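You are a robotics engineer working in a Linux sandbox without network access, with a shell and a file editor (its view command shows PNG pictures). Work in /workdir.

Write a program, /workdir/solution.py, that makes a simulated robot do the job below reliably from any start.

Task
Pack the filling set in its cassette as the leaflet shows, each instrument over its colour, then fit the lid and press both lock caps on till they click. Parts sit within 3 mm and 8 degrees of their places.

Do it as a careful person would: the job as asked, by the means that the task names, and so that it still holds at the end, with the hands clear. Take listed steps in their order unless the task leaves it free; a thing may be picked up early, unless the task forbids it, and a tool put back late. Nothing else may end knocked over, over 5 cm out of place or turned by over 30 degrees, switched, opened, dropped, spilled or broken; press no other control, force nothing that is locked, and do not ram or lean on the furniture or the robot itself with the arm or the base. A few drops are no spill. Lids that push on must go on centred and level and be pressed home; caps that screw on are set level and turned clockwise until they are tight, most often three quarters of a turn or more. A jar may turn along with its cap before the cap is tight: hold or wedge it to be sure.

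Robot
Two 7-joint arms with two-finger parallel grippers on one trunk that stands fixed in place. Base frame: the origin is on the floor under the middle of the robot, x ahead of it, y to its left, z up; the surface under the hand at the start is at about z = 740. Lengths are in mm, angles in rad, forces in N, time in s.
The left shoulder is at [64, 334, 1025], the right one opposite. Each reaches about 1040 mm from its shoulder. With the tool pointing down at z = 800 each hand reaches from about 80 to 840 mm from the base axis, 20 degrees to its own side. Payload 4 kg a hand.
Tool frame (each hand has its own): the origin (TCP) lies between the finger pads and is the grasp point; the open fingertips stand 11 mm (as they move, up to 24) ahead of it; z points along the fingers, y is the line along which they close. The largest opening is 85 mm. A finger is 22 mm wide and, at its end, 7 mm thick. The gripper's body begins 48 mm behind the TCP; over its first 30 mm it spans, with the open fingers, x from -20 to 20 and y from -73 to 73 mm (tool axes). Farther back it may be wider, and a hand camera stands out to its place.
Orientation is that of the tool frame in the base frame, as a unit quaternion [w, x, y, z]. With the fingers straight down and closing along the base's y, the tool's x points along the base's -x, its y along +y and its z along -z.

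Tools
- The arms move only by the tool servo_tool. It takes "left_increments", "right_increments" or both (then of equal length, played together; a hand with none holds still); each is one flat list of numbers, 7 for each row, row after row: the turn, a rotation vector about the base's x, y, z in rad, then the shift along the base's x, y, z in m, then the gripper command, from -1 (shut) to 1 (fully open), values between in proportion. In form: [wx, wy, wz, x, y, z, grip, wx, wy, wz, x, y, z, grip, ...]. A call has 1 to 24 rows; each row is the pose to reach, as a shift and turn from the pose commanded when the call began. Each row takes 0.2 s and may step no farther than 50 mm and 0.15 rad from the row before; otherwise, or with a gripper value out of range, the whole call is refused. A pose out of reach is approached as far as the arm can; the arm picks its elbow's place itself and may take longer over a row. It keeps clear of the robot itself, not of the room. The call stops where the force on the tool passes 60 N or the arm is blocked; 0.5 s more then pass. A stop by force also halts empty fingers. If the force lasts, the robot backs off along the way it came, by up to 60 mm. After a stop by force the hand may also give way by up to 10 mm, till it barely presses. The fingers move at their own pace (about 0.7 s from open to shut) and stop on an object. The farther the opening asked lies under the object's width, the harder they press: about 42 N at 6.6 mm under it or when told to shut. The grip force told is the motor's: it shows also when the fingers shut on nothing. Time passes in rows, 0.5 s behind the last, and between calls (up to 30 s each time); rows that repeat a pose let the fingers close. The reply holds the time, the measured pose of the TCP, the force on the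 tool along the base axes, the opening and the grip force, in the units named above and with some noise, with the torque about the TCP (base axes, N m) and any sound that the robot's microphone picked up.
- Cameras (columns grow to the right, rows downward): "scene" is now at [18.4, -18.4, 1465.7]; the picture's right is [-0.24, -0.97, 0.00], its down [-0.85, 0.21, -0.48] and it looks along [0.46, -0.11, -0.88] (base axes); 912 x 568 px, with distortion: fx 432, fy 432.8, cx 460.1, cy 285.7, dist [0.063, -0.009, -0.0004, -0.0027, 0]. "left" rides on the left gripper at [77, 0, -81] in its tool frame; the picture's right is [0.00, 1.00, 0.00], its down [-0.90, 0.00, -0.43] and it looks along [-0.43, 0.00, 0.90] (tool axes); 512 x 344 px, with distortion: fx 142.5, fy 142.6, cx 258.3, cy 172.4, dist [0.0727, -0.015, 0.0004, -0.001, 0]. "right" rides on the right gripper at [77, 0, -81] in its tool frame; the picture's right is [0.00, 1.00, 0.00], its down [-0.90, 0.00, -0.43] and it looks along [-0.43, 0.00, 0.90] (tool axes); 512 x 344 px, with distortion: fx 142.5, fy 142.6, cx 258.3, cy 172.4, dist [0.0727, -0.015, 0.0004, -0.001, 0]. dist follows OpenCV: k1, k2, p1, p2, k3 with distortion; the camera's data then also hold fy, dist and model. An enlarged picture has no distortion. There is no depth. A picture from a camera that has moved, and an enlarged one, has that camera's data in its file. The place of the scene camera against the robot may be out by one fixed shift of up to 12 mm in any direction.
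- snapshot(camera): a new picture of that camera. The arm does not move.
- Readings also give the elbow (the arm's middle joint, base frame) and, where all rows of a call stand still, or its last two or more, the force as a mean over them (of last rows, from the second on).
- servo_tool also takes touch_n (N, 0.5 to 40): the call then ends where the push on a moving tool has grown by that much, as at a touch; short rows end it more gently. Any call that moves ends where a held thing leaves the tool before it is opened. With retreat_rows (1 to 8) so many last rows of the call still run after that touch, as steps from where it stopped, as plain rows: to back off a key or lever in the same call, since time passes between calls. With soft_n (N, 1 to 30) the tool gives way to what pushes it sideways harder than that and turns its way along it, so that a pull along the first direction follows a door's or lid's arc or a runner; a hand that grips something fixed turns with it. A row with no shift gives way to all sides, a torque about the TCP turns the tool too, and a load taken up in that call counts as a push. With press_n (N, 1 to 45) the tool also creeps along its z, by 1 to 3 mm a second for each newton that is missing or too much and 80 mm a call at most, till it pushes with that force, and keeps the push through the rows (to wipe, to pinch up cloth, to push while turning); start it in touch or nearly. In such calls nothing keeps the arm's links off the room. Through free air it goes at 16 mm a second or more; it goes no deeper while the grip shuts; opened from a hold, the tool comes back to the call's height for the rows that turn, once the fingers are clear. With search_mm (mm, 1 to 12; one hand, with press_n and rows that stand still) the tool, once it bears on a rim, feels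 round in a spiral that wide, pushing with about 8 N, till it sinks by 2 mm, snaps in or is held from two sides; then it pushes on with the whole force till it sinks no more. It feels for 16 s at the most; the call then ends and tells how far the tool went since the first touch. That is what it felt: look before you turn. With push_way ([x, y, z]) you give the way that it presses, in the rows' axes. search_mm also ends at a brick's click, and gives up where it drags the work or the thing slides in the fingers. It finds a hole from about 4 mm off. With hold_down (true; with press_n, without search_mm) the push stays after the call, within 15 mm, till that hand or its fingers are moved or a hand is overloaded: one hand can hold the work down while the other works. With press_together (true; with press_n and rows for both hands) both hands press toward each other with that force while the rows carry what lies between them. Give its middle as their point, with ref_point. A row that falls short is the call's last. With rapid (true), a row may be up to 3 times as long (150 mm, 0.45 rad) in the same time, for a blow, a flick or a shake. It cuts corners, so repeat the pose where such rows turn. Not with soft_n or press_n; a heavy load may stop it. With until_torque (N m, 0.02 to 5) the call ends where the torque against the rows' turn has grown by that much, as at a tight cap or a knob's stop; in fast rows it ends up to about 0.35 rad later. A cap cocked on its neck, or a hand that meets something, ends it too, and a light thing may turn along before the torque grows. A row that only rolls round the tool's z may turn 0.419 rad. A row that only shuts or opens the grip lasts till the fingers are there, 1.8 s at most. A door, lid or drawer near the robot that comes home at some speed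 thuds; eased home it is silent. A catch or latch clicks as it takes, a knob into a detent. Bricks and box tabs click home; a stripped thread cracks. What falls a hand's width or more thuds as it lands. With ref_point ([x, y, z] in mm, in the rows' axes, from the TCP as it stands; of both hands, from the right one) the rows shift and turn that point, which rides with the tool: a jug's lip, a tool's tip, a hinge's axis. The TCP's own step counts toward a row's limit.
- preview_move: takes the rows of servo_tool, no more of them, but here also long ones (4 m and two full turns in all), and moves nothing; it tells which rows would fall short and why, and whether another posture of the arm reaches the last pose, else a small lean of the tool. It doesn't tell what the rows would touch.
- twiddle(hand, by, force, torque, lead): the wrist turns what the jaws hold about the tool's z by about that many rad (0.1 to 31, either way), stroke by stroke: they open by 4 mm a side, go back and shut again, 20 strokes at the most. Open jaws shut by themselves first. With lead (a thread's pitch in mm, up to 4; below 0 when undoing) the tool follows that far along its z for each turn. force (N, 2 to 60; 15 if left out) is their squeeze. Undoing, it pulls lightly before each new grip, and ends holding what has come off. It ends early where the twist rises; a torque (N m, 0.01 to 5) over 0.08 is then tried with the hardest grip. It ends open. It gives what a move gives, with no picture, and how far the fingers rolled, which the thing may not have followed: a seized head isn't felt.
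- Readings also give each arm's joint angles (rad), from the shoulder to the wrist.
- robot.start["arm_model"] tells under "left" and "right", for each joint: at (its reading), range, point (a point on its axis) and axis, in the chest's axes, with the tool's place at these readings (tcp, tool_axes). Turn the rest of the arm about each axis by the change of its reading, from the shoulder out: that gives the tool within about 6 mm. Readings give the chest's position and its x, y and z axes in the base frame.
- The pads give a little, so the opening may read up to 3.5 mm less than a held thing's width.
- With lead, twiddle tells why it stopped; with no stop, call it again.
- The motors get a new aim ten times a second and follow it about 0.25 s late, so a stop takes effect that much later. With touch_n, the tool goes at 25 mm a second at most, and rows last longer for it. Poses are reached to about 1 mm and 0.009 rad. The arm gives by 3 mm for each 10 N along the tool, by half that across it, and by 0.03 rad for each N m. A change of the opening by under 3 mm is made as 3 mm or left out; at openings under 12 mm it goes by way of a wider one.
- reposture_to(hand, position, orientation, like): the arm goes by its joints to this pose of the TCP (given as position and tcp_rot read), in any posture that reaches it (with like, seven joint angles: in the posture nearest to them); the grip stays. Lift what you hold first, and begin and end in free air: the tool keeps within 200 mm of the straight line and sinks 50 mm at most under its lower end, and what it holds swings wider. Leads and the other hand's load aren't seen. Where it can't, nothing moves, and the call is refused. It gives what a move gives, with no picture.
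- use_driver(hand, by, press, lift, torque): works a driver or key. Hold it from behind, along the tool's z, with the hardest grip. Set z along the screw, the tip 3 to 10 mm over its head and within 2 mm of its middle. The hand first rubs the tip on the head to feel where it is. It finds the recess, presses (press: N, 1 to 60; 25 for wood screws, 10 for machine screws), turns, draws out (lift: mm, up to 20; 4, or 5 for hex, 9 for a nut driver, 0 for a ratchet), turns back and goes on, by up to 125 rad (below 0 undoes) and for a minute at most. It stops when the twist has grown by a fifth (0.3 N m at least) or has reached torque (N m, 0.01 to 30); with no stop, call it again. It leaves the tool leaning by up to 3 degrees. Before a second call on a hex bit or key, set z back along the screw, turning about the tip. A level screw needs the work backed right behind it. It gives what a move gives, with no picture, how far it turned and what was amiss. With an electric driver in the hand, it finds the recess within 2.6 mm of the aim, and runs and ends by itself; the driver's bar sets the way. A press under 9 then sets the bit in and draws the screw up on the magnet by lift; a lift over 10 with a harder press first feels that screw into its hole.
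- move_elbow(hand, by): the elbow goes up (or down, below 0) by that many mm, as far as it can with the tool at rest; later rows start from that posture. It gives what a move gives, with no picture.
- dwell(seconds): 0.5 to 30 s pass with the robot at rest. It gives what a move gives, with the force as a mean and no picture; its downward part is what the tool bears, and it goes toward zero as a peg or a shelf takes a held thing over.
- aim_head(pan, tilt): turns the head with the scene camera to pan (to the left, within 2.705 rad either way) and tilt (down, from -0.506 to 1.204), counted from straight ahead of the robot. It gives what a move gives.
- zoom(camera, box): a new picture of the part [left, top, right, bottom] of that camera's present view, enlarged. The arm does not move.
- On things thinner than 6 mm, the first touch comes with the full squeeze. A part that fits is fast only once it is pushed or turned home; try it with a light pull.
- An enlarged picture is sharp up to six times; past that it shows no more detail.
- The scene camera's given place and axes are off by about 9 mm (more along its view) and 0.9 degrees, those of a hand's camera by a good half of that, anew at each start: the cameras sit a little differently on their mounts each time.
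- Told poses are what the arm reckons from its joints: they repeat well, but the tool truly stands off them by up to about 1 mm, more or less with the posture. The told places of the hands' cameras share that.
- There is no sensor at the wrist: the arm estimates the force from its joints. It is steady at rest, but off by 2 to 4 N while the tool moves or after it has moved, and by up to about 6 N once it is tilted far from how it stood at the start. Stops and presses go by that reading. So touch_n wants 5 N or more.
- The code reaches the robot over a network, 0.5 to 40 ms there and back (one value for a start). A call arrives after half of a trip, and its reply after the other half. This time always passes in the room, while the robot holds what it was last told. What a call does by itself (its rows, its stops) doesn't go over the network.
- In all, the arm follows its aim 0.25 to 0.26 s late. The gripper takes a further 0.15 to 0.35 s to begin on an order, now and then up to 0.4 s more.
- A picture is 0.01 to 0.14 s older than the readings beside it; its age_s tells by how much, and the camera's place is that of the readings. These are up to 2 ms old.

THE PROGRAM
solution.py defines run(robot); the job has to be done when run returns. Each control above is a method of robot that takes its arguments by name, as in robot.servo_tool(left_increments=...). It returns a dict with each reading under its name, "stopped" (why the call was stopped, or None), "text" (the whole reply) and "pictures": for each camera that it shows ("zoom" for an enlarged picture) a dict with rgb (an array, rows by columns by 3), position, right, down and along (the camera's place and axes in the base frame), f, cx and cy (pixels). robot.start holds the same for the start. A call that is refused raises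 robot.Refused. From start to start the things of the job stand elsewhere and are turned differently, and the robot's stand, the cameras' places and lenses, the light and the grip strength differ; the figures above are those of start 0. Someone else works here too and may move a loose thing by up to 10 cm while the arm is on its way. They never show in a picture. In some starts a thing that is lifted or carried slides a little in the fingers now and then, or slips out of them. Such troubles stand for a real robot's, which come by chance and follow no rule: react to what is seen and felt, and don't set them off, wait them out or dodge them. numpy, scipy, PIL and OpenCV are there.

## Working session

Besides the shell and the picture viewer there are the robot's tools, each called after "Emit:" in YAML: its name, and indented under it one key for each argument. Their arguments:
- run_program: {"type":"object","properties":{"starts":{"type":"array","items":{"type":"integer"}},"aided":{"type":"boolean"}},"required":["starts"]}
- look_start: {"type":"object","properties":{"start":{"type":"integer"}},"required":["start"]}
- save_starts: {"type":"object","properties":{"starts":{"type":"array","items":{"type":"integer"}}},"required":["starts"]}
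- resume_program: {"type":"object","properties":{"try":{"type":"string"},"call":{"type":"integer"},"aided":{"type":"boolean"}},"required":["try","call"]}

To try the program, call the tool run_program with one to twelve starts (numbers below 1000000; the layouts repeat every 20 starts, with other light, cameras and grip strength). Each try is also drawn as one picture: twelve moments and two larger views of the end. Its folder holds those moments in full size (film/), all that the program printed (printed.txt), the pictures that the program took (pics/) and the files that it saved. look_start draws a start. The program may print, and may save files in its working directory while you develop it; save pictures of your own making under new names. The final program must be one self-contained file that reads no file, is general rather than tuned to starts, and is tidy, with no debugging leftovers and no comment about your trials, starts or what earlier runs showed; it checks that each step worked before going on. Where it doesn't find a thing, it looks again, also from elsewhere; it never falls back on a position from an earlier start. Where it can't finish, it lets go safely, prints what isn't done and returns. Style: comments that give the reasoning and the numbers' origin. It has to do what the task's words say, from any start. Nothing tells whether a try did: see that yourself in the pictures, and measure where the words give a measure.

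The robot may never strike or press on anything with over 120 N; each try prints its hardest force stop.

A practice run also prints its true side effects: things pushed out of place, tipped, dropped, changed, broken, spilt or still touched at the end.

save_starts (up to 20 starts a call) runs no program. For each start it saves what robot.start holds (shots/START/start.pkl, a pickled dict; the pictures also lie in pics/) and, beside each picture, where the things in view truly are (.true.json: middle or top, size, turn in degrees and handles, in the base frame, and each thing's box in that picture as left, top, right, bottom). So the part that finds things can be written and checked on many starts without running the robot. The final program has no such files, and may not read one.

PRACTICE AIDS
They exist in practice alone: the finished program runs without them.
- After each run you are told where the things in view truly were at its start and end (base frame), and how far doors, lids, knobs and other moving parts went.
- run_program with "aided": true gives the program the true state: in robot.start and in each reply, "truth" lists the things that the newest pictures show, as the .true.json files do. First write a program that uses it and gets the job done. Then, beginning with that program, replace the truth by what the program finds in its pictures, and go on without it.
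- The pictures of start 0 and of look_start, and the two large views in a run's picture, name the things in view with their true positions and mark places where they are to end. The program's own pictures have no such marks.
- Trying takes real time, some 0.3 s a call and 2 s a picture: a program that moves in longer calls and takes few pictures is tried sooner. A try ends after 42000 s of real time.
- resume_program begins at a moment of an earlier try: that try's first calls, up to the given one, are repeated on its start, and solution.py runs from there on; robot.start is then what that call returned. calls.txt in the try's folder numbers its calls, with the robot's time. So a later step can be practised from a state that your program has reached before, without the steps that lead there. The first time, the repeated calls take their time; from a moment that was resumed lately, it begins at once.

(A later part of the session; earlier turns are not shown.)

```bash
cd /workdir && cp -r src /tmp/src_046 && cat src/1_geometry.py src/2_parts.py
```

```text
"""Pack the filling set in its cassette, fit the lid and press on both lock caps.

Every part has a small model made of convex solids. The hand cameras find a part by the edges of its
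model, and the same solids tell the planner where the fingers have room.

Lengths are in mm and angles in degrees. Poses are 4 x 4 matrices in the cassette's frame: its origin is
on the board under the cassette's middle, x points away from the robot and z up. Each arm keeps its own
measure of that frame, so that the errors of its joints cancel between what it sees and what it does.
"""
import itertools
from collections import namedtuple
from dataclasses import dataclass, replace
from functools import cached_property, lru_cache

import cv2
import numpy as np
from scipy.spatial import ConvexHull, KDTree
from scipy.spatial.transform import Rotation

X, Y, Z = np.eye(3)
SAME = np.eye(4)


# ---------------------------------------------------------------- poses

def shift(*offset):
    pose = np.eye(4)
    pose[:3, 3] = np.ravel(offset)
    return pose


def turn(axis, degrees):
    pose = np.eye(4)
    pose[:3, :3] = cv2.Rodrigues(np.radians(degrees) * np.asarray(axis, float))[0]
    return pose


def inverse(pose):
    return np.linalg.inv(pose)


def apply(pose, points):
    return np.asarray(points, float) @ pose[:3, :3].T + pose[:3, 3]


def nudged(pose, change):
    """The pose after a shift (first three numbers) and a turn about its origin (last three)."""
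    moved = turn(change[3:], 1) @ pose
    moved[:3, 3] = pose[:3, 3] + change[:3]
    return moved


def rotation_between(first, second):
    """The rotation vector, in degrees, that takes the first pose's axes to the second's."""
    return Rotation.from_matrix(second[:3, :3] @ first[:3, :3].T).as_rotvec(degrees=True)


def distance(first, second):
    return np.linalg.norm(first[:3, 3] - second[:3, 3])


def angle(first, second):
    """The angle between two directions."""
    return np.degrees(np.arctan2(np.linalg.norm(np.cross(first, second)), np.dot(first, second)))


def wrapped(degrees):
    return (degrees + 180) % 360 - 180


def yaw(pose):
    """The turn about the vertical of a pose whose y axis is about level."""
    return np.degrees(np.arctan2(-pose[0, 1], pose[1, 1]))


DOWN = turn(Y, 180)  # the tool pointing down, its camera on the robot's side


def heading(tool):
    """How far the tool is turned about the vertical from DOWN, whatever its lean."""
    _, _, z, w = Rotation.from_matrix((tool @ DOWN.T)[:3, :3]).as_quat()
    return np.degrees(2 * np.arctan2(z, w))


# ---------------------------------------------------------------- shapes

def rectangle(x, y, length, width):
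    return np.array([[-1, -1], [1, -1], [1, 1], [-1, 1]]) * [length / 2, width / 2] + [x, y]


def circle(radius, x=0.0, y=0.0):
    around = np.radians(np.arange(0, 360, 15))
    return radius * np.c_[np.cos(around), np.sin(around)] + [x, y]


def level(outline, *heights):
    """A flat outline at each of these heights: one gives a marking, two the corners of a prism."""
    return np.vstack([np.c_[outline, np.full(len(outline), z)] for z in heights])


def box(xs, ys, zs):
    return np.array(list(itertools.product(xs, ys, zs)), float)


MARKING, SLOT = -1, -2  # the owners of edges that belong to no solid


class Shape:
    """Convex solids and flat outlines on top of them or underneath, with points spread along all their edges.

    Slots are outlines, going counter-clockwise, that are darker inside. That tells their two sides apart.
    """

    def __init__(self, solids, markings=(), slots=(), pitch=3.0):
        self.corners = np.vstack(solids)
        self.middle = (solids[0].min(axis=0) + solids[0].max(axis=0)) / 2
        self.radius = np.linalg.norm(self.corners - self.middle, axis=1).max()
        self.planes, edges = [], []
        for index, corners in enumerate(solids):
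            hull = ConvexHull(corners)
            self.planes.append(np.unique(hull.equations.round(6), axis=0))
            normals = hull.equations[:, :3]
            for face, neighbours in enumerate(hull.neighbors):
                for opposite, other in enumerate(neighbours):
                    if other > face and normals[face] @ normals[other] < 0.9999:
                        ends = corners[np.delete(hull.simplices[face], opposite)]
                        edges.append((*ends, normals[face], normals[other], index))
        for kind, outlines in ((MARKING, markings), (SLOT, slots)):
            for outline in outlines:
                facing = Z if outline[0, 2] > 0 else -Z
                edges += [(a, b, facing, facing, kind) for a, b in zip(outline, np.roll(outline, 1, axis=0))]

        start, end, face_a, face_b, owner = map(np.array, zip(*edges))
        length = np.linalg.norm(end - start, axis=1)
        count = np.ceil(length / pitch).astype(int)
        edge = np.repeat(np.arange(len(edges)), count)
        share = np.concatenate([(np.arange(n) + 0.5) / n for n in count])
        self.points = start[edge] + share[:, None] * (end - start)[edge]
        self.tangents = ((end - start) / length[:, None])[edge]
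        self.lengths = (length / count)[edge]
        self.faces = face_a[edge], face_b[edge]
        self.owner = owner[edge]
        self.core = self.middle + 0.6 * (self.points[self.owner == 0] - self.middle)  # well inside the body
        # The facets of a round side (15 degrees apart) show as an edge only on the silhouette.
        self.crease = ((np.sum(face_a * face_b, axis=1) < 0.9) | (owner < 0))[edge]

    def gap(self, points):
        """About how far the nearest of these points is from the solids; below 0 is inside."""
        return min((points @ p[:, :3].T + p[:, 3]).max(axis=1).min(initial=np.inf) for p in self.planes)

    def hides(self, points, eye, grow=0.0, owner=None):
        """Which points the solids, grown by that much, hide from the eye."""
        hidden = np.zeros(len(points), bool)
        for index, planes in enumerate(self.planes):
            at_point = points @ planes[:, :3].T + planes[:, 3] - grow
            at_eye = planes[:, :3] @ eye + planes[:, 3] - grow
            crossing = at_point / (at_point - at_eye + 1e-9)
            enter = np.where(at_point > 0, np.where(at_eye < 0, crossing, 2), 0).max(axis=1)
            leave = np.where((at_point <= 0) & (at_eye > 0), crossing, 1).min(axis=1)
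            hidden |= (enter < leave) & (True if owner is None else owner != index)
        return hidden

    def seen_from(self, eye):
        """The indices of the edge points that show from this place in the shape's own frame."""
        front_a, front_b = (np.sum(face * (eye - self.points), axis=1) > 0 for face in self.faces)
        index = np.flatnonzero((front_a != front_b) | (front_a & self.crease))
        lifted = self.points[index] + 0.2 * self.faces[0][index] * (self.owner[index, None] < 0)
        return index[~self.hides(lifted, eye, 0.05, self.owner[index])]


def clearance(shape, pose, things):
    """The gap between a shape and the nearest of these things, up to 5 mm."""
    least = 5.0
    own = apply(pose, np.vstack([shape.corners, shape.points]))
    low, high = own.min(axis=0) - least, own.max(axis=0) + least
    for thing, place in things:
        corners = apply(place, thing.corners)
        lower, upper = corners.min(axis=0) - 5, corners.max(axis=0) + 5
        if np.all((lower < high) & (upper > low)):
            points = apply(place, thing.points)
            points = points[np.all((points > low) & (points < high), axis=1)]
            inside = own[np.all((own > lower) & (own < upper), axis=1)]
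            least = min(least, shape.gap(apply(inverse(pose), points)), thing.gap(apply(inverse(place), inside)))
    return least


# ---------------------------------------------------------------- the gripper
# Sizes beyond those of the data sheet were measured in the hand cameras' pictures.

CAMERA = shift(77, 0, -81)  # in the tool frame
WRIST = np.array([0, 0, -309.5])  # the point where the three wrist axes meet, in the tool frame


def fingertip(opening):
    """How far the fingertips stand ahead of the TCP: each finger swings on a link 57.5 long."""
    return np.sqrt(57.5 ** 2 - (opening / 2 - 5.6) ** 2) - 33


def pads(opening):
    """The two finger pads: 22 wide, 6.5 thick and 37.5 long, with corners of radius 3.5 at the tip."""
    tip, inner = fingertip(opening), opening / 2
    profile = ((11, 37.5), (11, 3.5), (10.5, 1.75), (9.25, 0.5), (7.5, 0))
    pad = np.vstack([box((-x, x), (inner, inner + 6.5), [tip - back]) for x, back in profile])
    return [pad, pad * [1, -1, 1]]


@lru_cache(maxsize=None)
def gripper(opening, with_camera=True):
    """The hand as solids in the tool frame: from the pads back to the body, and the camera beside it."""
    tip, inner = fingertip(opening), opening / 2
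    link = np.vstack([box((-6.4, 6.4), (inner + 6, inner + 11.9), [tip - 4.6]),
                      box((-6.4, 6.4), (inner + 6, inner + 13.8), [tip - 9.6]),
                      box((-6.4, 6.4), (inner + 6, inner + 15), [tip - 37])])
    knuckle = np.vstack([box((-11, 11), (inner + 2, inner + 15), [tip - 37]),
                         box((-19, 19), (inner, inner + 25), [tip - 52]),
                         box((-20, 20), (inner / 3, min(inner + 55, 73)), [-62])])
    body = level(circle(46), -72, -200)
    camera = box((40, 94), (-48, 48), (-78, -120))
    mirror = [1, -1, 1]
    solids = [*pads(opening), link, link * mirror, knuckle, knuckle * mirror, body]
    return Shape(solids + [camera] * with_camera, pitch=50)


# ---------------------------------------------------------------- the set
# Sizes were measured in the hand cameras' pictures, and the seats read from the leaflet. A part's own
# frame has its origin under its middle, and x along its length.

FLOOR, RIM, PIN_Y, TABLE = 2.5, 30.0, 111.0, -10.0
COLOURS = ("red", "orange", "yellow", "green", "blue", "purple")
FIELD_X = -75 + 24 * np.arange(6)


def over_cassette(places):
    return np.all(np.abs(places) < [95, 100], axis=-1)


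def cassette_shape():
    """The floor with its colour fields and slots, four walls, and two tabs that carry the lock pins."""
    solids = [box((-93, 93), (-98, 98), (0, FLOOR))]
    for side in (1, -1):
        solids += [box((side * 92.5, side * 95), (-100, 100), (0, RIM)),
                   box((-95, 95), (side * 97.5, side * 100), (0, RIM)),
                   box((-12, 12), (side * 99, side * 122), (RIM - 2.5, RIM)),
                   np.vstack([level(circle(4, 0, side * PIN_Y), RIM, 39),
                              level(circle(2.2, 0, side * PIN_Y), 42)])]
    fields = [level(rectangle(x, 0, 16, 56), FLOOR) for x in FIELD_X]
    slots = [level(rectangle(x, side * y, 21.7, 3.7), FLOOR)
             for x in (-70, -35, 0, 35) for y in (60, 72, 84) for side in (1, -1)]
    return Shape(solids, fields, slots, pitch=7)


def rack_shape():
    """A bar with five whole teeth and two half ones; the notches between them are 24 apart."""
    solids = [box((-72.9, 72.9), (-6, 6), (0, 8))]
    for x in (-48, -24, 0, 24, 48):
        solids.append(np.vstack([level(rectangle(x, 0, 13.8, 12), 7, 16), level(rectangle(x, 0, 9.8, 12), 19)]))
    for side in (1, -1):
        solids.append(np.vstack([box((side * 65.1, side * 73), (-6, 6), (0, 16)),
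                                 box((side * 67.1, side * 73), (-6, 6), [19])]))
    return Shape(solids)


def instrument_shape(colour):
    """The handle's middle is the origin; the only tip of a single-ended instrument is at +x."""
    solids = [np.vstack([level(circle(4.8), -51, 51), level(circle(3), -57, 57)]), level(circle(1), 56, 65)]
    if colour in ("green", "blue", "purple"):
        solids.append(level(circle(1), -56, -65))
    solids = [corners[:, [2, 0, 1]] for corners in solids]
    if colour == "red":
        solids.append(level(circle(9.5, 74), -1, 1))
    return Shape(solids)


def holder_shape():
    """A block with bevelled edges, and five burs standing in it."""
    sides, top = rectangle(0, 0, 40, 15.5), rectangle(0, 0, 38, 14.5)
    ends, top_ends = rectangle(0, 0, 37.5, 18), rectangle(0, 0, 36.5, 16)
    block = np.vstack([level(np.vstack([sides, ends]), 0, 13), level(np.vstack([top, top_ends]), 14)])
    burs = [np.vstack([level(circle(0.8, x), 13), level(circle(1.3, x), 22), [[x, 0, 25]]]) for x in range(-14, 15, 7)]
    return Shape([block, *burs], pitch=2)


def lid_shape():
    """A slotted plate with a handle, and two tabs whose holes go over the pins."""
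    solids = [box((-100, 100), (-95, 95), (0, 3)), box((-27, 27), (-6, 6), (2, 21)),
              box((99, 122), (-12, 12), (0, 3)), box((-99, -122), (-12, 12), (0, 3))]
    slots = [level(rectangle(x, side * y, 3.8, 22), 3) for x in range(-84, 85, 12) for y in (14, 42, 70)
             for side in (1, -1) if y > 14 or abs(x) >= 48]
    return Shape(solids, slots=slots, pitch=11)


def bulge(radius, depth, low, high):
    """A disc with a rounded edge, which stands out by that depth half way up."""
    return np.vstack([level(circle(radius - depth + depth * np.sin(t)), low + (high - low) * (1 - np.cos(t)) / 2)
                      for t in np.linspace(0, np.pi, 9)])


CASSETTE, RACK, HOLDER, LID = cassette_shape(), rack_shape(), holder_shape(), lid_shape()
CARD = Shape([box((-18, 18), (-0.9, 0.9), (0, 24))], pitch=2)
POT = Shape([level(circle(11), 4.2, 24), bulge(11, 2, 0, 4)], slots=[level(circle(8.5), 24)])
# Only its bore tells which way up a cap stands, so that counts four times.
CAP = Shape([level(circle(9), 0, 10), bulge(9, 1.8, 10, 15)], markings=[level(circle(5.3), 0)] * 4)

# What stays on the board when the card and the instruments are gone, in their frames.
CARD_STAND = Shape([box((-23, 23), (-5, 5), (0, 8))])
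CRADLE = Shape([box((x - 4, x + 4), (-9, 9), (-13, 1)) for x in (-40, 40)])

# The low rims round the seats, taken as solid blocks.
RIMS = Shape([level(outline, FLOOR, 7) for outline in (
    rectangle(-15, -42, 150, 16), rectangle(-15, 42, 150, 16), rectangle(77, 56, 22, 44),
    rectangle(77, -6, 8, 44), circle(13, 77, -64))])

# A part that has been pushed into this space would lift the cassette by a tab.
UNDER_TABS = Shape([box((-12, 12), (side * 100, side * 122), (0, RIM - 3)) for side in (1, -1)])

# The cassette is nested on the board, so its frame also places the board and what stands behind it.
BOARD = np.array([[-218, -340], [102, 340]])  # two opposite corners
BENCH = np.array([[-272, -430], [120, 430]])  # the table, from its front edge to the leaflet
FURNITURE = Shape([box(*BOARD.T, (TABLE, 0)), box((BENCH[0, 0], 400), (-600, 600), (TABLE - 30, TABLE)),
                   np.vstack([box((118, 400), (-600, 600), [TABLE]), box((250, 400), (-600, 600), [255])]),  # leaflet
                   box((118, 400), (230, 600), (TABLE, 80))], pitch=10)  # linen tub

# The tool's pose in the part's frame. A penalty of 1 weighs as much as leaning the tool by 10 degrees.
# In a hold that isn't firm the part may swivel, so it only serves to bring the part into the open.
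Hold = namedtuple("Hold", "tool width penalty firm")


def holds(width, pinch, depths, leans=range(-30, 31, 10), rolls=(0,), about=0, penalty=0.0, firm=True):
    """Ways to pinch a part at that point, the fingertips reaching past it by a depth (the best first).

    The pads stay flat on the part when the tool leans about the line along which they close.
    """
    return [Hold(shift(pinch) @ turn(Z, about) @ turn(X, roll) @ turn(Y, lean) @ turn(Z, flip) @ DOWN
                 @ shift(0, 0, depth - fingertip(width)), width, penalty + depths.index(depth), firm)
            for depth, lean, roll, flip in itertools.product(depths, leans, rolls, (0, 180))]


def lying(shape, turned):
    """The pose of a shape that is turned so and lowered onto a surface, with its middle over the origin."""
    pose = turned @ shift(-shape.middle)
    return shift(0, 0, -apply(pose, shape.corners)[:, 2].min()) @ pose


def tipped(shape, axis, degrees=90):
    return [lying(shape, turn(axis, way * degrees)) for way in (1, -1)]


@dataclass(eq=False)
class Part:
    name: str
    shape: Shape
    colour: str
    seat: np.ndarray
    holds: list
    rests: tuple = (SAME,)  # the ways in which it can lie on a flat surface
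    props: tuple = ()  # the ways in which it may be propped at the start
    slants: tuple = ()  # the turns from a rest with which it may land on something after a fall
    spins: tuple = (0, 180)  # the turns about its own z that make no difference to the packing
    axis: np.ndarray = None  # about which it is round
    stand: Shape = None  # what holds it at the start
    leeway: float = 2.2  # how high it may be felt over its seat; caught on a rim it stands 3.3 or more
    pose: np.ndarray = None
    home: np.ndarray = None  # its pose in its stand
    packed: bool = False

    def middle(self, pose):
        return apply(pose, self.shape.middle)

    def nested(self, pose):
        """Whether the part would lie in its seat or its stand; till the stand is found, only its height is known."""
        off_stand = abs(pose[2, 3] - self.props[0][2, 3]) if self.home is None else distance(pose, self.home)
        return distance(pose, self.seat) < 2 or off_stand < 3

    def levelled(self, pose):
        """The same pose of a round part, rolled about its axis till its y is level."""
        if self.axis is None:
            return pose
        up = Z @ pose[:3, :3]
        if self.axis is X:
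            return pose @ turn(X, -np.degrees(np.arctan2(up[1], up[2])))
        return pose @ turn(Z, 180 + np.degrees(np.arctan2(up[1], up[0])) if up[2] < 0.999 else -yaw(pose))

    def unspun(self, pose, like):
        """The same pose of a round part, rolled about its axis till it is nearest to the other one."""
        if self.axis is None:
            return pose
        return pose @ turn(self.axis, rotation_between(pose, like) @ pose[:3, :3] @ self.axis)

    def apart(self, first, second):
        """How far two poses of the part differ, in mm and in degrees."""
        if self.axis is None:
            turned = min(np.linalg.norm(rotation_between(first @ turn(Z, spin), second)) for spin in self.spins)
        else:
            turned = angle(first[:3, :3] @ self.axis, second[:3, :3] @ self.axis)
        return np.linalg.norm(self.middle(first) - self.middle(second)), turned


def filling_set():
    """The parts in the leaflet's order. The instruments and the card keep the way round that they have."""
    along_y, any_spin, steep, rolls = turn(Z, -90), range(0, 360, 30), range(-90, 91, 15), (-23, -11, 0, 11, 23)
    lengthwise = [turn(Y, degrees) for degrees in (-21, -14, -7, 7, 14, 21)]
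    all_round = [turn(apply(turn(Z, way), Y), degrees) for way in range(0, 360, 45) for degrees in (7, 14)]

    # A rack that is hemmed in, or lies on its side, is taken by three teeth, with a corner of each pad in a notch.
    ways = (holds(12, 14 * Z, [6]) + holds(19, 9.5 * Z, [4, 1], [0], (-90, 90))
            + holds(61.8, 1.4 * Z, [-10.5], (-45, 45), about=90)
            + [hold for y in (-13, 13) for hold in holds(61.8, (0, y, 13), [4], [0], about=90, firm=False)])
    racks = [Part("notched rack", RACK, "grey", shift(-15, y, FLOOR), ways, [SAME, *tipped(RACK, X)],
                  slants=[*lengthwise, turn(X, 30), turn(X, -30)]) for y in (-42, 42)]

    # The tool rolls round a handle to keep its knuckles off the walls, and the racks' notches guide the handle
    # down from 6 high. An instrument that has fallen may be free only near one end.
    ways = holds(9, 0 * X, [5], (-15, 0, 15), rolls) + holds(9, 0 * X, [3], (-15, 0, 15), rolls, penalty=3)
    ways += [hold for x in (-40, -20, 20, 40) for hold in holds(9, x * X, [3], [0], rolls, penalty=5)]
    instruments = [Part(colour + " instrument", instrument_shape(colour), colour, shift(x, 0, 15.5) @ along_y, ways,
                        rests=[shift(0, 0, 4.7)], props=[shift(0, 0, 13)], slants=lengthwise, spins=[0], axis=X,
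                        stand=CRADLE, leeway=6) for colour, x in zip(COLOURS, FIELD_X)]

    # The card is taken by its faces, and only by the top third, which stays above its rails and the pot.
    card = Part("card", CARD, "grey", shift(77, -6, FLOOR) @ along_y, holds(1.8, 21 * Z, [2.5]),
                spins=[0], stand=CARD_STAND)
    # A round part that has rolled against something leaves room for the fingers only at its two ends.
    ways = holds(22, 14 * Z, [5, 3], range(0, 181, 15)) + holds(24, 12 * Z, [2, -3], (0, 15), [90], penalty=2)
    pot = Part("pot", POT, "grey", shift(77, -64, FLOOR), ways, [SAME, *tipped(POT, Y)],
               props=tipped(POT, Y, 32), spins=any_spin, axis=Z)  # it can lean like that on the board's edge
    # Propped up on its side, the bur holder is taken by its highest corner, which has 9 to spare before the burs.
    ways = holds(40, 11 * Z, [4, 1.5], steep, about=90) + holds(18, 11 * Z, [4, 1.5])
    for x, y in itertools.product((1, -1), repeat=2):
        ways += holds(14, (20 * x, 9 * y, 7), [8], [45 * x], [-90 * y], firm=False)
    holder = Part("bur holder", HOLDER, "pink", shift(77, 56, FLOOR) @ along_y, ways, [SAME, *tipped(HOLDER, X)],
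                  slants=[*(turn(Y, degrees) for degrees in range(-54, 55, 12)), turn(X, 45), turn(X, -45)])
    lid = Part("lid", LID, "grey", shift(0, 0, RIM) @ along_y, holds(12, 13 * Z, [7]), slants=all_round)
    # A cap is narrower than the pads, so beside a wall or the board's edge it is taken off their middle.
    ways = holds(18, 9 * Z, [5, 3], range(0, 181, 15)) + holds(15, 7.5 * Z, [2, -3], (0, 15), [90], penalty=2)
    ways += [hold for x in (-6, 6) for hold in holds(18, (x, 0, 9), [3], (0, 15), firm=False)]
    ways += holds(18, 5 * Z, [3], [135])  # to turn it back onto its side when it has landed on its top
    rests = [SAME, *tipped(CAP, Y), lying(CAP, turn(Y, 180))]
    caps = [Part("lock cap", CAP, "grey", shift(0, y, 35), ways, rests, spins=any_spin, axis=Z,
                 leeway=5) for y in (-PIN_Y, PIN_Y)]  # a cap first rests on the pin's bead
    return [*racks, *instruments, card, pot, holder], lid, caps
```

```bash
cd /workdir && cat src/4_arm.py src/5_plan.py
```

```text
# ---------------------------------------------------------------- moving

UPPER_ARM, FOREARM = 420.0, 314.0  # from the arm model
WALL, LINK = 585.0, 65.0  # how far out the side walls stand, and the radius of the links
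SIDE_ROOM = WALL - LINK - 30  # for the joints' middles
PARKED, OTHER_SIDE = 370.0, 185.0  # how far out an idle arm waits, and how far toward it the other may work
CLEAR = 60.0  # above everything on the board, the lid's handle on the closed cassette included


class Arm:
    """One arm with its gripper and camera."""

    def __init__(self, robot, side):
        self.robot, self.side = robot, side
        self.outward = 1 if side == "left" else -1
        self.frame = SAME  # the base frame serves till the cassette is found
        self.mount, self.cast = np.zeros(6), np.ones(3)  # the camera's errors
        self.read(robot.start)
        self.aim, self.asked = self.pose, 85.0  # the commanded pose and opening
        model = robot.start["arm_model"][side]
        self.shoulder = np.add(robot.start["chest position"], [*model["point"][0][:2], 0])
        self.sense = -np.sign(np.dot(model["axis"][6], model["tool_axes"][2]))
        self.lens = robot.start["pictures"][side]
        self.camera = CAMERA.copy()
        self.camera[:3, :3] = self.pose[:3, :3].T @ np.c_[self.lens["right"], self.lens["down"], self.lens["along"]]

    def read(self, reply):
        w, x, y, z = reply[self.side + "_tcp_rot"]
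        in_base = shift(reply[self.side + "_position"])
        in_base[:3, :3] = Rotation.from_quat([x, y, z, w]).as_matrix()
        self.pose = inverse(self.frame) @ in_base
        self.elbow = apply(inverse(self.frame), reply[self.side + "_elbow"])
        self.opening = reply[self.side + "_width"]
        self.joints = reply[self.side + "_joint angles"]

    def adopt(self, cassette):
        """Count poses from this newly measured pose of the cassette."""
        self.frame, back = self.frame @ cassette, inverse(cassette)
        self.pose, self.aim, self.shoulder = back @ self.pose, back @ self.aim, apply(back, self.shoulder)

    def to_wrist(self, pose):
        return apply(pose, WRIST) - self.shoulder

    def easy_heading(self, pose):
        """The heading at which the last joint is in the middle of its range, with the elbow on top."""
        x, y, _ = self.to_wrist(pose)
        return np.degrees(np.arctan2(y, x)) + 180

    def twist(self, pose):
        return wrapped(heading(pose) - self.easy_heading(pose))

    def effort(self, pose):
        """How awkward a pose is: about 1 for each joint that is well toward its limit, infinite beyond.

        The limits follow from the links' lengths and the joints' ranges in the arm model, less a margin.
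        """
        wrist = self.to_wrist(pose)
        reach, raised = np.linalg.norm(wrist), np.linalg.norm(wrist + CLEAR * Z)
        across = -self.outward * (self.easy_heading(pose) - 180)  # beyond 65 the arm has to dodge the chest
        if reach < 275 or max(reach, raised) > 724 or not -85 < across < 65 or abs(self.twist(pose)) > 145:
            return np.inf
        # The elbow can be anywhere on a circle round the line from the shoulder to the wrist.
        centre = wrist * (UPPER_ARM ** 2 - FOREARM ** 2 + reach ** 2) / (2 * reach ** 2)
        side = np.cross(Z, wrist) * np.sqrt((UPPER_ARM ** 2 - centre @ centre) / (wrist[:2] @ wrist[:2]))
        top = np.cross(wrist, side) / reach
        forearm = wrist - centre - top
        bend = angle(forearm, pose[:3, 2])  # the sixth joint: singular at 0, at its end at 117
        x, y, _ = np.cross(forearm, pose[:3, 2]) @ pose[:3, :3]
        roll = np.degrees(np.arctan2(x, -y))  # the last joint, at its end at 175
        # The robot lets the elbow stray outward from the top, and farther to spare the last joint.
        stray = np.radians(50 if -self.outward * roll > 100 else 20)
        elbow = centre + top * np.cos(stray) + self.outward * side * np.sin(stray)
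        out = self.outward * np.r_[(self.shoulder + [elbow, wrist])[:, 1], pose[1, 3]]
        if not 18 < bend < 110 or abs(roll) > 150 or out.max() > SIDE_ROOM or out.min() < -OTHER_SIDE:
            return np.inf
        return ((reach - 500) / 220) ** 6 + (roll / 125) ** 6 + ((bend - 64) / 45) ** 6 + (max(across, 0) / 58) ** 4

    def within_reach(self, pose, spare=0.0):
        """The pose, slid level toward or away from the shoulder till the arm is at ease."""
        wrist = self.to_wrist(pose)
        out = np.linalg.norm(wrist[:2])
        nearest = max(290, 200 + 0.65 * wrist[2])  # any nearer the upper arm stands upright, and may flip
        wanted = np.clip(out, nearest + spare, np.sqrt(705 ** 2 - wrist[2] ** 2) - spare)  # straight, it spans 734
        return shift(*(wrist[:2] * (wanted / out - 1)), 0) @ pose

    def over(self, point, height, about):
        """The upright tool at that height and heading, with its camera nearly above a point."""
        return shift(*point[:2], height) @ turn(Z, about) @ DOWN @ shift(-57, 0, 0)

    def path(self, start, target, step, turn_step):
        """Poses along the straight way, turning the way that keeps the last joint in its range."""
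        first, last = (self.easy_heading(pose) + self.twist(pose) for pose in (start, target))
        if start is self.aim:
            wound = self.easy_heading(start) + self.sense * np.degrees(self.joints[6])
            first = wound + wrapped(first - wound)
        upright = turn(Z, -first) @ start
        lean = rotation_between(upright, turn(Z, -last) @ target)
        count = int(max(distance(start, target) / step, (abs(last - first) + np.linalg.norm(lean)) / turn_step)) + 1
        poses = []
        for share in np.arange(1, count + 1) / count:
            poses.append(turn(Z, first + share * (last - first)) @ turn(lean, share) @ upright)
            poses[-1][:3, 3] = (start + share * (target - start))[:3, 3]
        return poses

    def rows(self, poses):
        to_base, grip = self.frame[:3, :3], np.clip(self.asked / 42.5 - 1, -1, 1)
        rows, turned = [], np.zeros(3)
        for pose in poses:
            # The robot goes from one rotation vector straight to the next, so they mustn't wrap at half a turn.
            turned, before = rotation_between(self.aim, pose), turned
            if np.linalg.norm(turned - before) > 180:
                turned *= 1 - 360 / np.linalg.norm(turned)
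            rows += [*to_base @ np.radians(turned), *to_base @ (pose - self.aim)[:3, 3] / 1000, grip]
        return {self.side + "_increments": np.array(rows).tolist()}

    def can_reach(self, targets):
        """Ask the robot whether it could go to these poses one after the other."""
        poses = [self.aim]
        for target in targets:
            poses += self.path(poses[-1], target, 300, 60)
        return "fall short" not in self.robot.preview_move(**self.rows(poses[1:]))["text"]

    def play(self, poses, **options):
        """Send one call, and keep track of the pose that the robot takes as commanded."""
        reply = self.robot.servo_tool(**self.rows(poses), **options)
        self.read(reply)
        start, self.aim = self.aim, poses[-1]
        way = (self.aim - start)[:3, 3]
        if "row's line" in reply["text"] and way.any():  # after a touch: the nearest point on the way
            self.aim = shift(way * ((self.pose - self.aim)[:3, 3] @ way) / (way @ way)) @ self.aim
        elif reply["stopped"] or "press_n" in options:
            self.aim = self.pose
        return reply

    def move(self, target, opening=None, step=45.0, **options):
        """Go straight to a pose; tells whether the tool got there."""
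        self.asked = self.asked if opening is None else opening
        poses = self.path(self.aim, target, step, 8) + [target] * 2  # a row may turn by 8.6; the last two settle
        for begin in range(0, len(poses), 24):
            if self.play(poses[begin:begin + 24], **options)["stopped"]:
                return False
        error = np.r_[(self.pose - target)[:3, 3], rotation_between(target, self.pose)]
        if np.linalg.norm(error) > 3:
            self.aim = self.pose
            return False
        # The joints' steps leave 0.25 mm of scatter, so only a share of an error is taken as lasting.
        self.aim = nudged(self.aim, 0.3 * error)
        return True

    def travel(self, target, opening=None):
        """A long move through free air, in stages, so that the elbow can't stray as far as a side wall."""
        self.asked = self.asked if opening is None else opening
        poses = self.path(self.aim, target, 45, 8)
        while True:
            sideways = np.cross(Z, self.to_wrist(self.pose))  # an elbow 95 out that way is some 20 degrees off the top
            if abs((self.elbow - self.shoulder) @ sideways) > 95 * np.linalg.norm(sideways):
                self.read(self.robot.move_elbow(hand=self.side, by=200))
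            # A row that shifts and leans the tool can carry the wrist, and the elbow with it, about 60 outward.
            stage = int(np.clip((WALL - LINK - self.outward * self.elbow[1]) / 60, 1, 8))
            if len(poses) <= stage:
                return self.move(target)
            if self.play(poses[:stage])["stopped"]:
                return False
            poses = poses[stage:]

    def at_ease(self, y):
        """A high pose in the middle of the reach."""
        place = shift(self.shoulder[0] + 410, y, 200)
        return place @ turn(Z, self.easy_heading(place @ DOWN)) @ DOWN

    def unwind(self):
        """Take the posture that the planner counts on: the elbow on top, and no joint wound up."""
        ready = self.at_ease(self.outward * 260)
        in_base = self.frame @ ready
        x, y, z, w = Rotation.from_matrix(in_base[:3, :3]).as_quat()
        self.read(self.robot.reposture_to(hand=self.side, position=in_base[:3, 3].tolist(), orientation=[w, x, y, z],
                                          like=[0, 0.4, 0, 1.6, 0, 1.2, 0]))
        self.aim = self.pose

    def park(self):
        """Get out of the other arm's way."""
        if self.joints[1] < 0:  # the upper arm has flipped over backward
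            self.travel(self.at_ease(self.outward * 260))
            self.unwind()
        self.travel(self.at_ease(self.outward * PARKED), 0)

    def grip(self, opening):
        self.asked = opening
        self.play([self.aim])

    def feel_down(self, target, beyond, step=2.0):
        """Lower the tool to a pose and at most that far beyond; tells how high above it the tool bore.

        The arm gives by up to 3 mm for each 10 N, and its pose is read far more finely than its force. So
        a touch shows as a lag, and steps of 2 mm keep the push under about 12 N.
        """
        for height in np.arange(-beyond, max((self.aim - target)[2, 3] - 1, 1 - beyond), step)[::-1]:
            stopped = self.play([shift(0, 0, height) @ target])["stopped"]
            if stopped or (self.pose - self.aim)[2, 3] > 1.2:
                break
        return (self.pose - target)[2, 3]

    def look(self, points, margin=0.0):
        """An enlarged picture that holds these points with a margin around them."""
        size = np.array(self.lens["rgb"].shape[1::-1])
        around = (np.reshape(points, (-1, 1, 3)) + box((-margin, margin), (-margin, margin), [0])).reshape(-1, 3)
        local = apply(inverse(self.pose @ nudged(self.camera, self.mount)), around)
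        flat = np.clip(local[:, :2] / np.maximum(local[:, 2:], 1), -1.5, 1.5)
        squared = np.sum(flat ** 2, axis=1, keepdims=True)
        k1, k2 = self.lens["dist"][:2]
        pixels = flat * (1 + k1 * squared + k2 * squared ** 2) * self.lens["f"] + [self.lens["cx"], self.lens["cy"]]
        # More than four times only blurs the edges; less than 1.4 times only adds the gripper and the room.
        half = size / 2 * np.clip((np.ptp(pixels, axis=0) / size).max(), 1 / 4, 1 / 1.4)
        middle = np.clip((pixels.min(axis=0) + pixels.max(axis=0)) / 2, half, size - half)
        corners = np.r_[middle - half, middle + half].round().astype(int).tolist()
        picture = self.robot.zoom(camera=self.side, box=corners)["pictures"]["zoom"]
        return View(picture, self.frame, self.pose, self.opening, self.mount, self.cast)


# ---------------------------------------------------------------- planning

MARGIN, RELEASE = 7.0, 3.5  # how much wider than a part the fingers open to take it, and to let it go
Plan = namedtuple("Plan", "arm hold source target")  # source and target are poses of the part


def lifted(tool, part=None, pose=None):
    """The tool, raised till it and the part that it holds in that pose clear everything."""
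    corners = apply(tool, gripper(0).corners)
    if part:
        corners = np.vstack([corners, apply(pose, part.shape.corners)])
    return shift(0, 0, max(CLEAR - corners[:, 2].min(), 0)) @ tool


def backed(tool):
    """The tool drawn back along its axis, with the fingers off the part."""
    return tool @ shift(0, 0, -28)


def way_out(part, pose, things):
    """The shortest slide that brings a part out from under the cassette's tabs, if it lies there."""
    def covered(slide):
        return clearance(part.shape, slide @ pose, [(UNDER_TABS, SAME)]) < 3

    if over_cassette(pose[:2, 3]) or not covered(SAME):
        return SAME
    slides = (shift(*step, 3) for step in sorted(grid((-40, 41), (-40, 41), 5), key=np.linalg.norm))
    return max((slide for slide in slides if not covered(slide)),
               key=lambda slide: min(clearance(part.shape, slide @ pose, things), 2))


class Stop:
    """A pose of a part, and what it costs each arm to work there with each hold.

    The cost is that of the best of the part's spins, and the pose with that spin is kept beside it.
    """

    def __init__(self, part, pose, arms, things, final=False):
        self.cost, self.poses = np.full((len(arms), len(part.holds)), np.inf), {}
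        for spin, (h, hold) in itertools.product(part.spins, enumerate(part.holds)):
            spun = pose @ turn(Z, spin)
            tool = spun @ hold.tool
            # The tool may lean by 53, but less at the seat, since the arm's error grows with it; the pads by 37.
            if angle(tool[:3, 2], -Z) > (36 if final else 53) or abs(tool[2, 1]) > 0.6:
                continue
            costs = np.array([arm.effort(tool) for arm in arms]) + angle(tool[:3, 2], -Z) / 10 + hold.penalty
            costs += 0 if hold.firm else np.inf if final else 4
            if np.any(costs < self.cost[:, h]):
                shut, narrow, wide = (clearance(gripper(hold.width + more), tool, things)
                                      for more in (0, RELEASE, MARGIN))
                # A finger that brushes a wall as it lets go does no harm; one that comes to fetch must be free.
                if min(shut, narrow + 1.5 * final) < 0.3:
                    continue
                costs += max(2.5 - min(shut, narrow if final else max(wide, 0)), 0) ** 2
                for a in np.flatnonzero(costs < self.cost[:, h]):
                    self.cost[a, h], self.poses[a, h] = costs[a], spun


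def free_poses(part, things, density):
    """Poses on the board with room for the part and the fingers round it: for each turn, a few well apart.

    A density above 1 gives more of them, closer together.
    """
    places, things = grid(*BOARD.T, 10), [(thing, pose) for thing, pose in things if thing is not FURNITURE]
    taken = KDTree(np.vstack([apply(pose, thing.points)[:, :2] for thing, pose in things]))
    for rest, about in itertools.product(part.rests, range(0, 360, 30)):
        # How many turns this one stands for. On its side, the part's other side supplies half of them.
        alike = len(part.spins) if abs(rest[2, 2]) > 0.999 else 2
        if about >= 360 / alike:
            continue
        pose = turn(Z, about) @ rest
        outline = places[:, None] + apply(pose, part.shape.points[::len(part.shape.points) // 40])[:, :2]
        room = taken.query(outline)[0].min(axis=1)
        free = np.all((outline > BOARD[0] + 5) & (outline < BOARD[1] - 5), axis=(1, 2))
        free &= ~over_cassette(places) & (room > 8)
        # Room counts till a whole finger fits into it; after that, the nearer place is the better one.
        merit = np.minimum(room, 45) - np.linalg.norm(places - part.pose[:2, 3], axis=1) / 20
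        chosen = []
        for place in places[free][np.argsort(-merit[free])]:
            apart = all(np.linalg.norm(place - other) > 120 / density for other in chosen)
            if (apart and len(chosen) < (2 + alike) * density
                    and clearance(part.shape, shift(*place, 0) @ pose, things) > 4):
                chosen.append(place)
                yield shift(*place, 0) @ pose


def plans(part, arms, extra, things):
    """Ways to bring a part to its seat, or a step nearer to it, the best first; extra is a cost for each arm.

    Where no one hold suits both ends, the part is set down on the board, turned or stood up, up to three times.
    """
    source, seat = Stop(part, part.pose, arms, things), Stop(part, part.seat, arms, things, final=True)
    source.cost += np.reshape(extra, (-1, 1))

    def cheapest_first(onward, limit):
        choices = [(source.cost[key] + stop.cost[key] + rest, key, stop)
                   for stop, rest in onward.items() for key in source.poses.keys() & stop.poses.keys()]
        return [Plan(arms[a], part.holds[h], source.poses[a, h], stop.poses[a, h])
                for cost, (a, h), stop in sorted(choices, key=lambda choice: choice[0]) if cost < limit]

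    # How high a part lies in the cassette is hard to see, so from there it had better go by way of the board.
    # The lid is too large for that, and the card would fall over.
    regrasp, direct = 15.0, 30.0 * (over_cassette(part.pose[:2, 3]) and part.shape is not LID)
    yield from cheapest_first({seat: direct}, np.inf if part.shape is CARD else regrasp)
    for density in (1, 4) if source.poses and part.shape is not CARD else ():  # the second is for a crowded board
        poses = [*free_poses(part, things, density), *([] if part.home is None else [part.home])]
        stops, onward = [Stop(part, pose, arms, things) for pose in poses], {seat: 0.0}
        for _ in range(3):
            onward = {stop: regrasp + min(np.min(stop.cost + then.cost) + rest for then, rest in onward.items())
                      for stop in stops} | {seat: 0.0}
        yield from cheapest_first(onward | {seat: direct}, np.inf)
```

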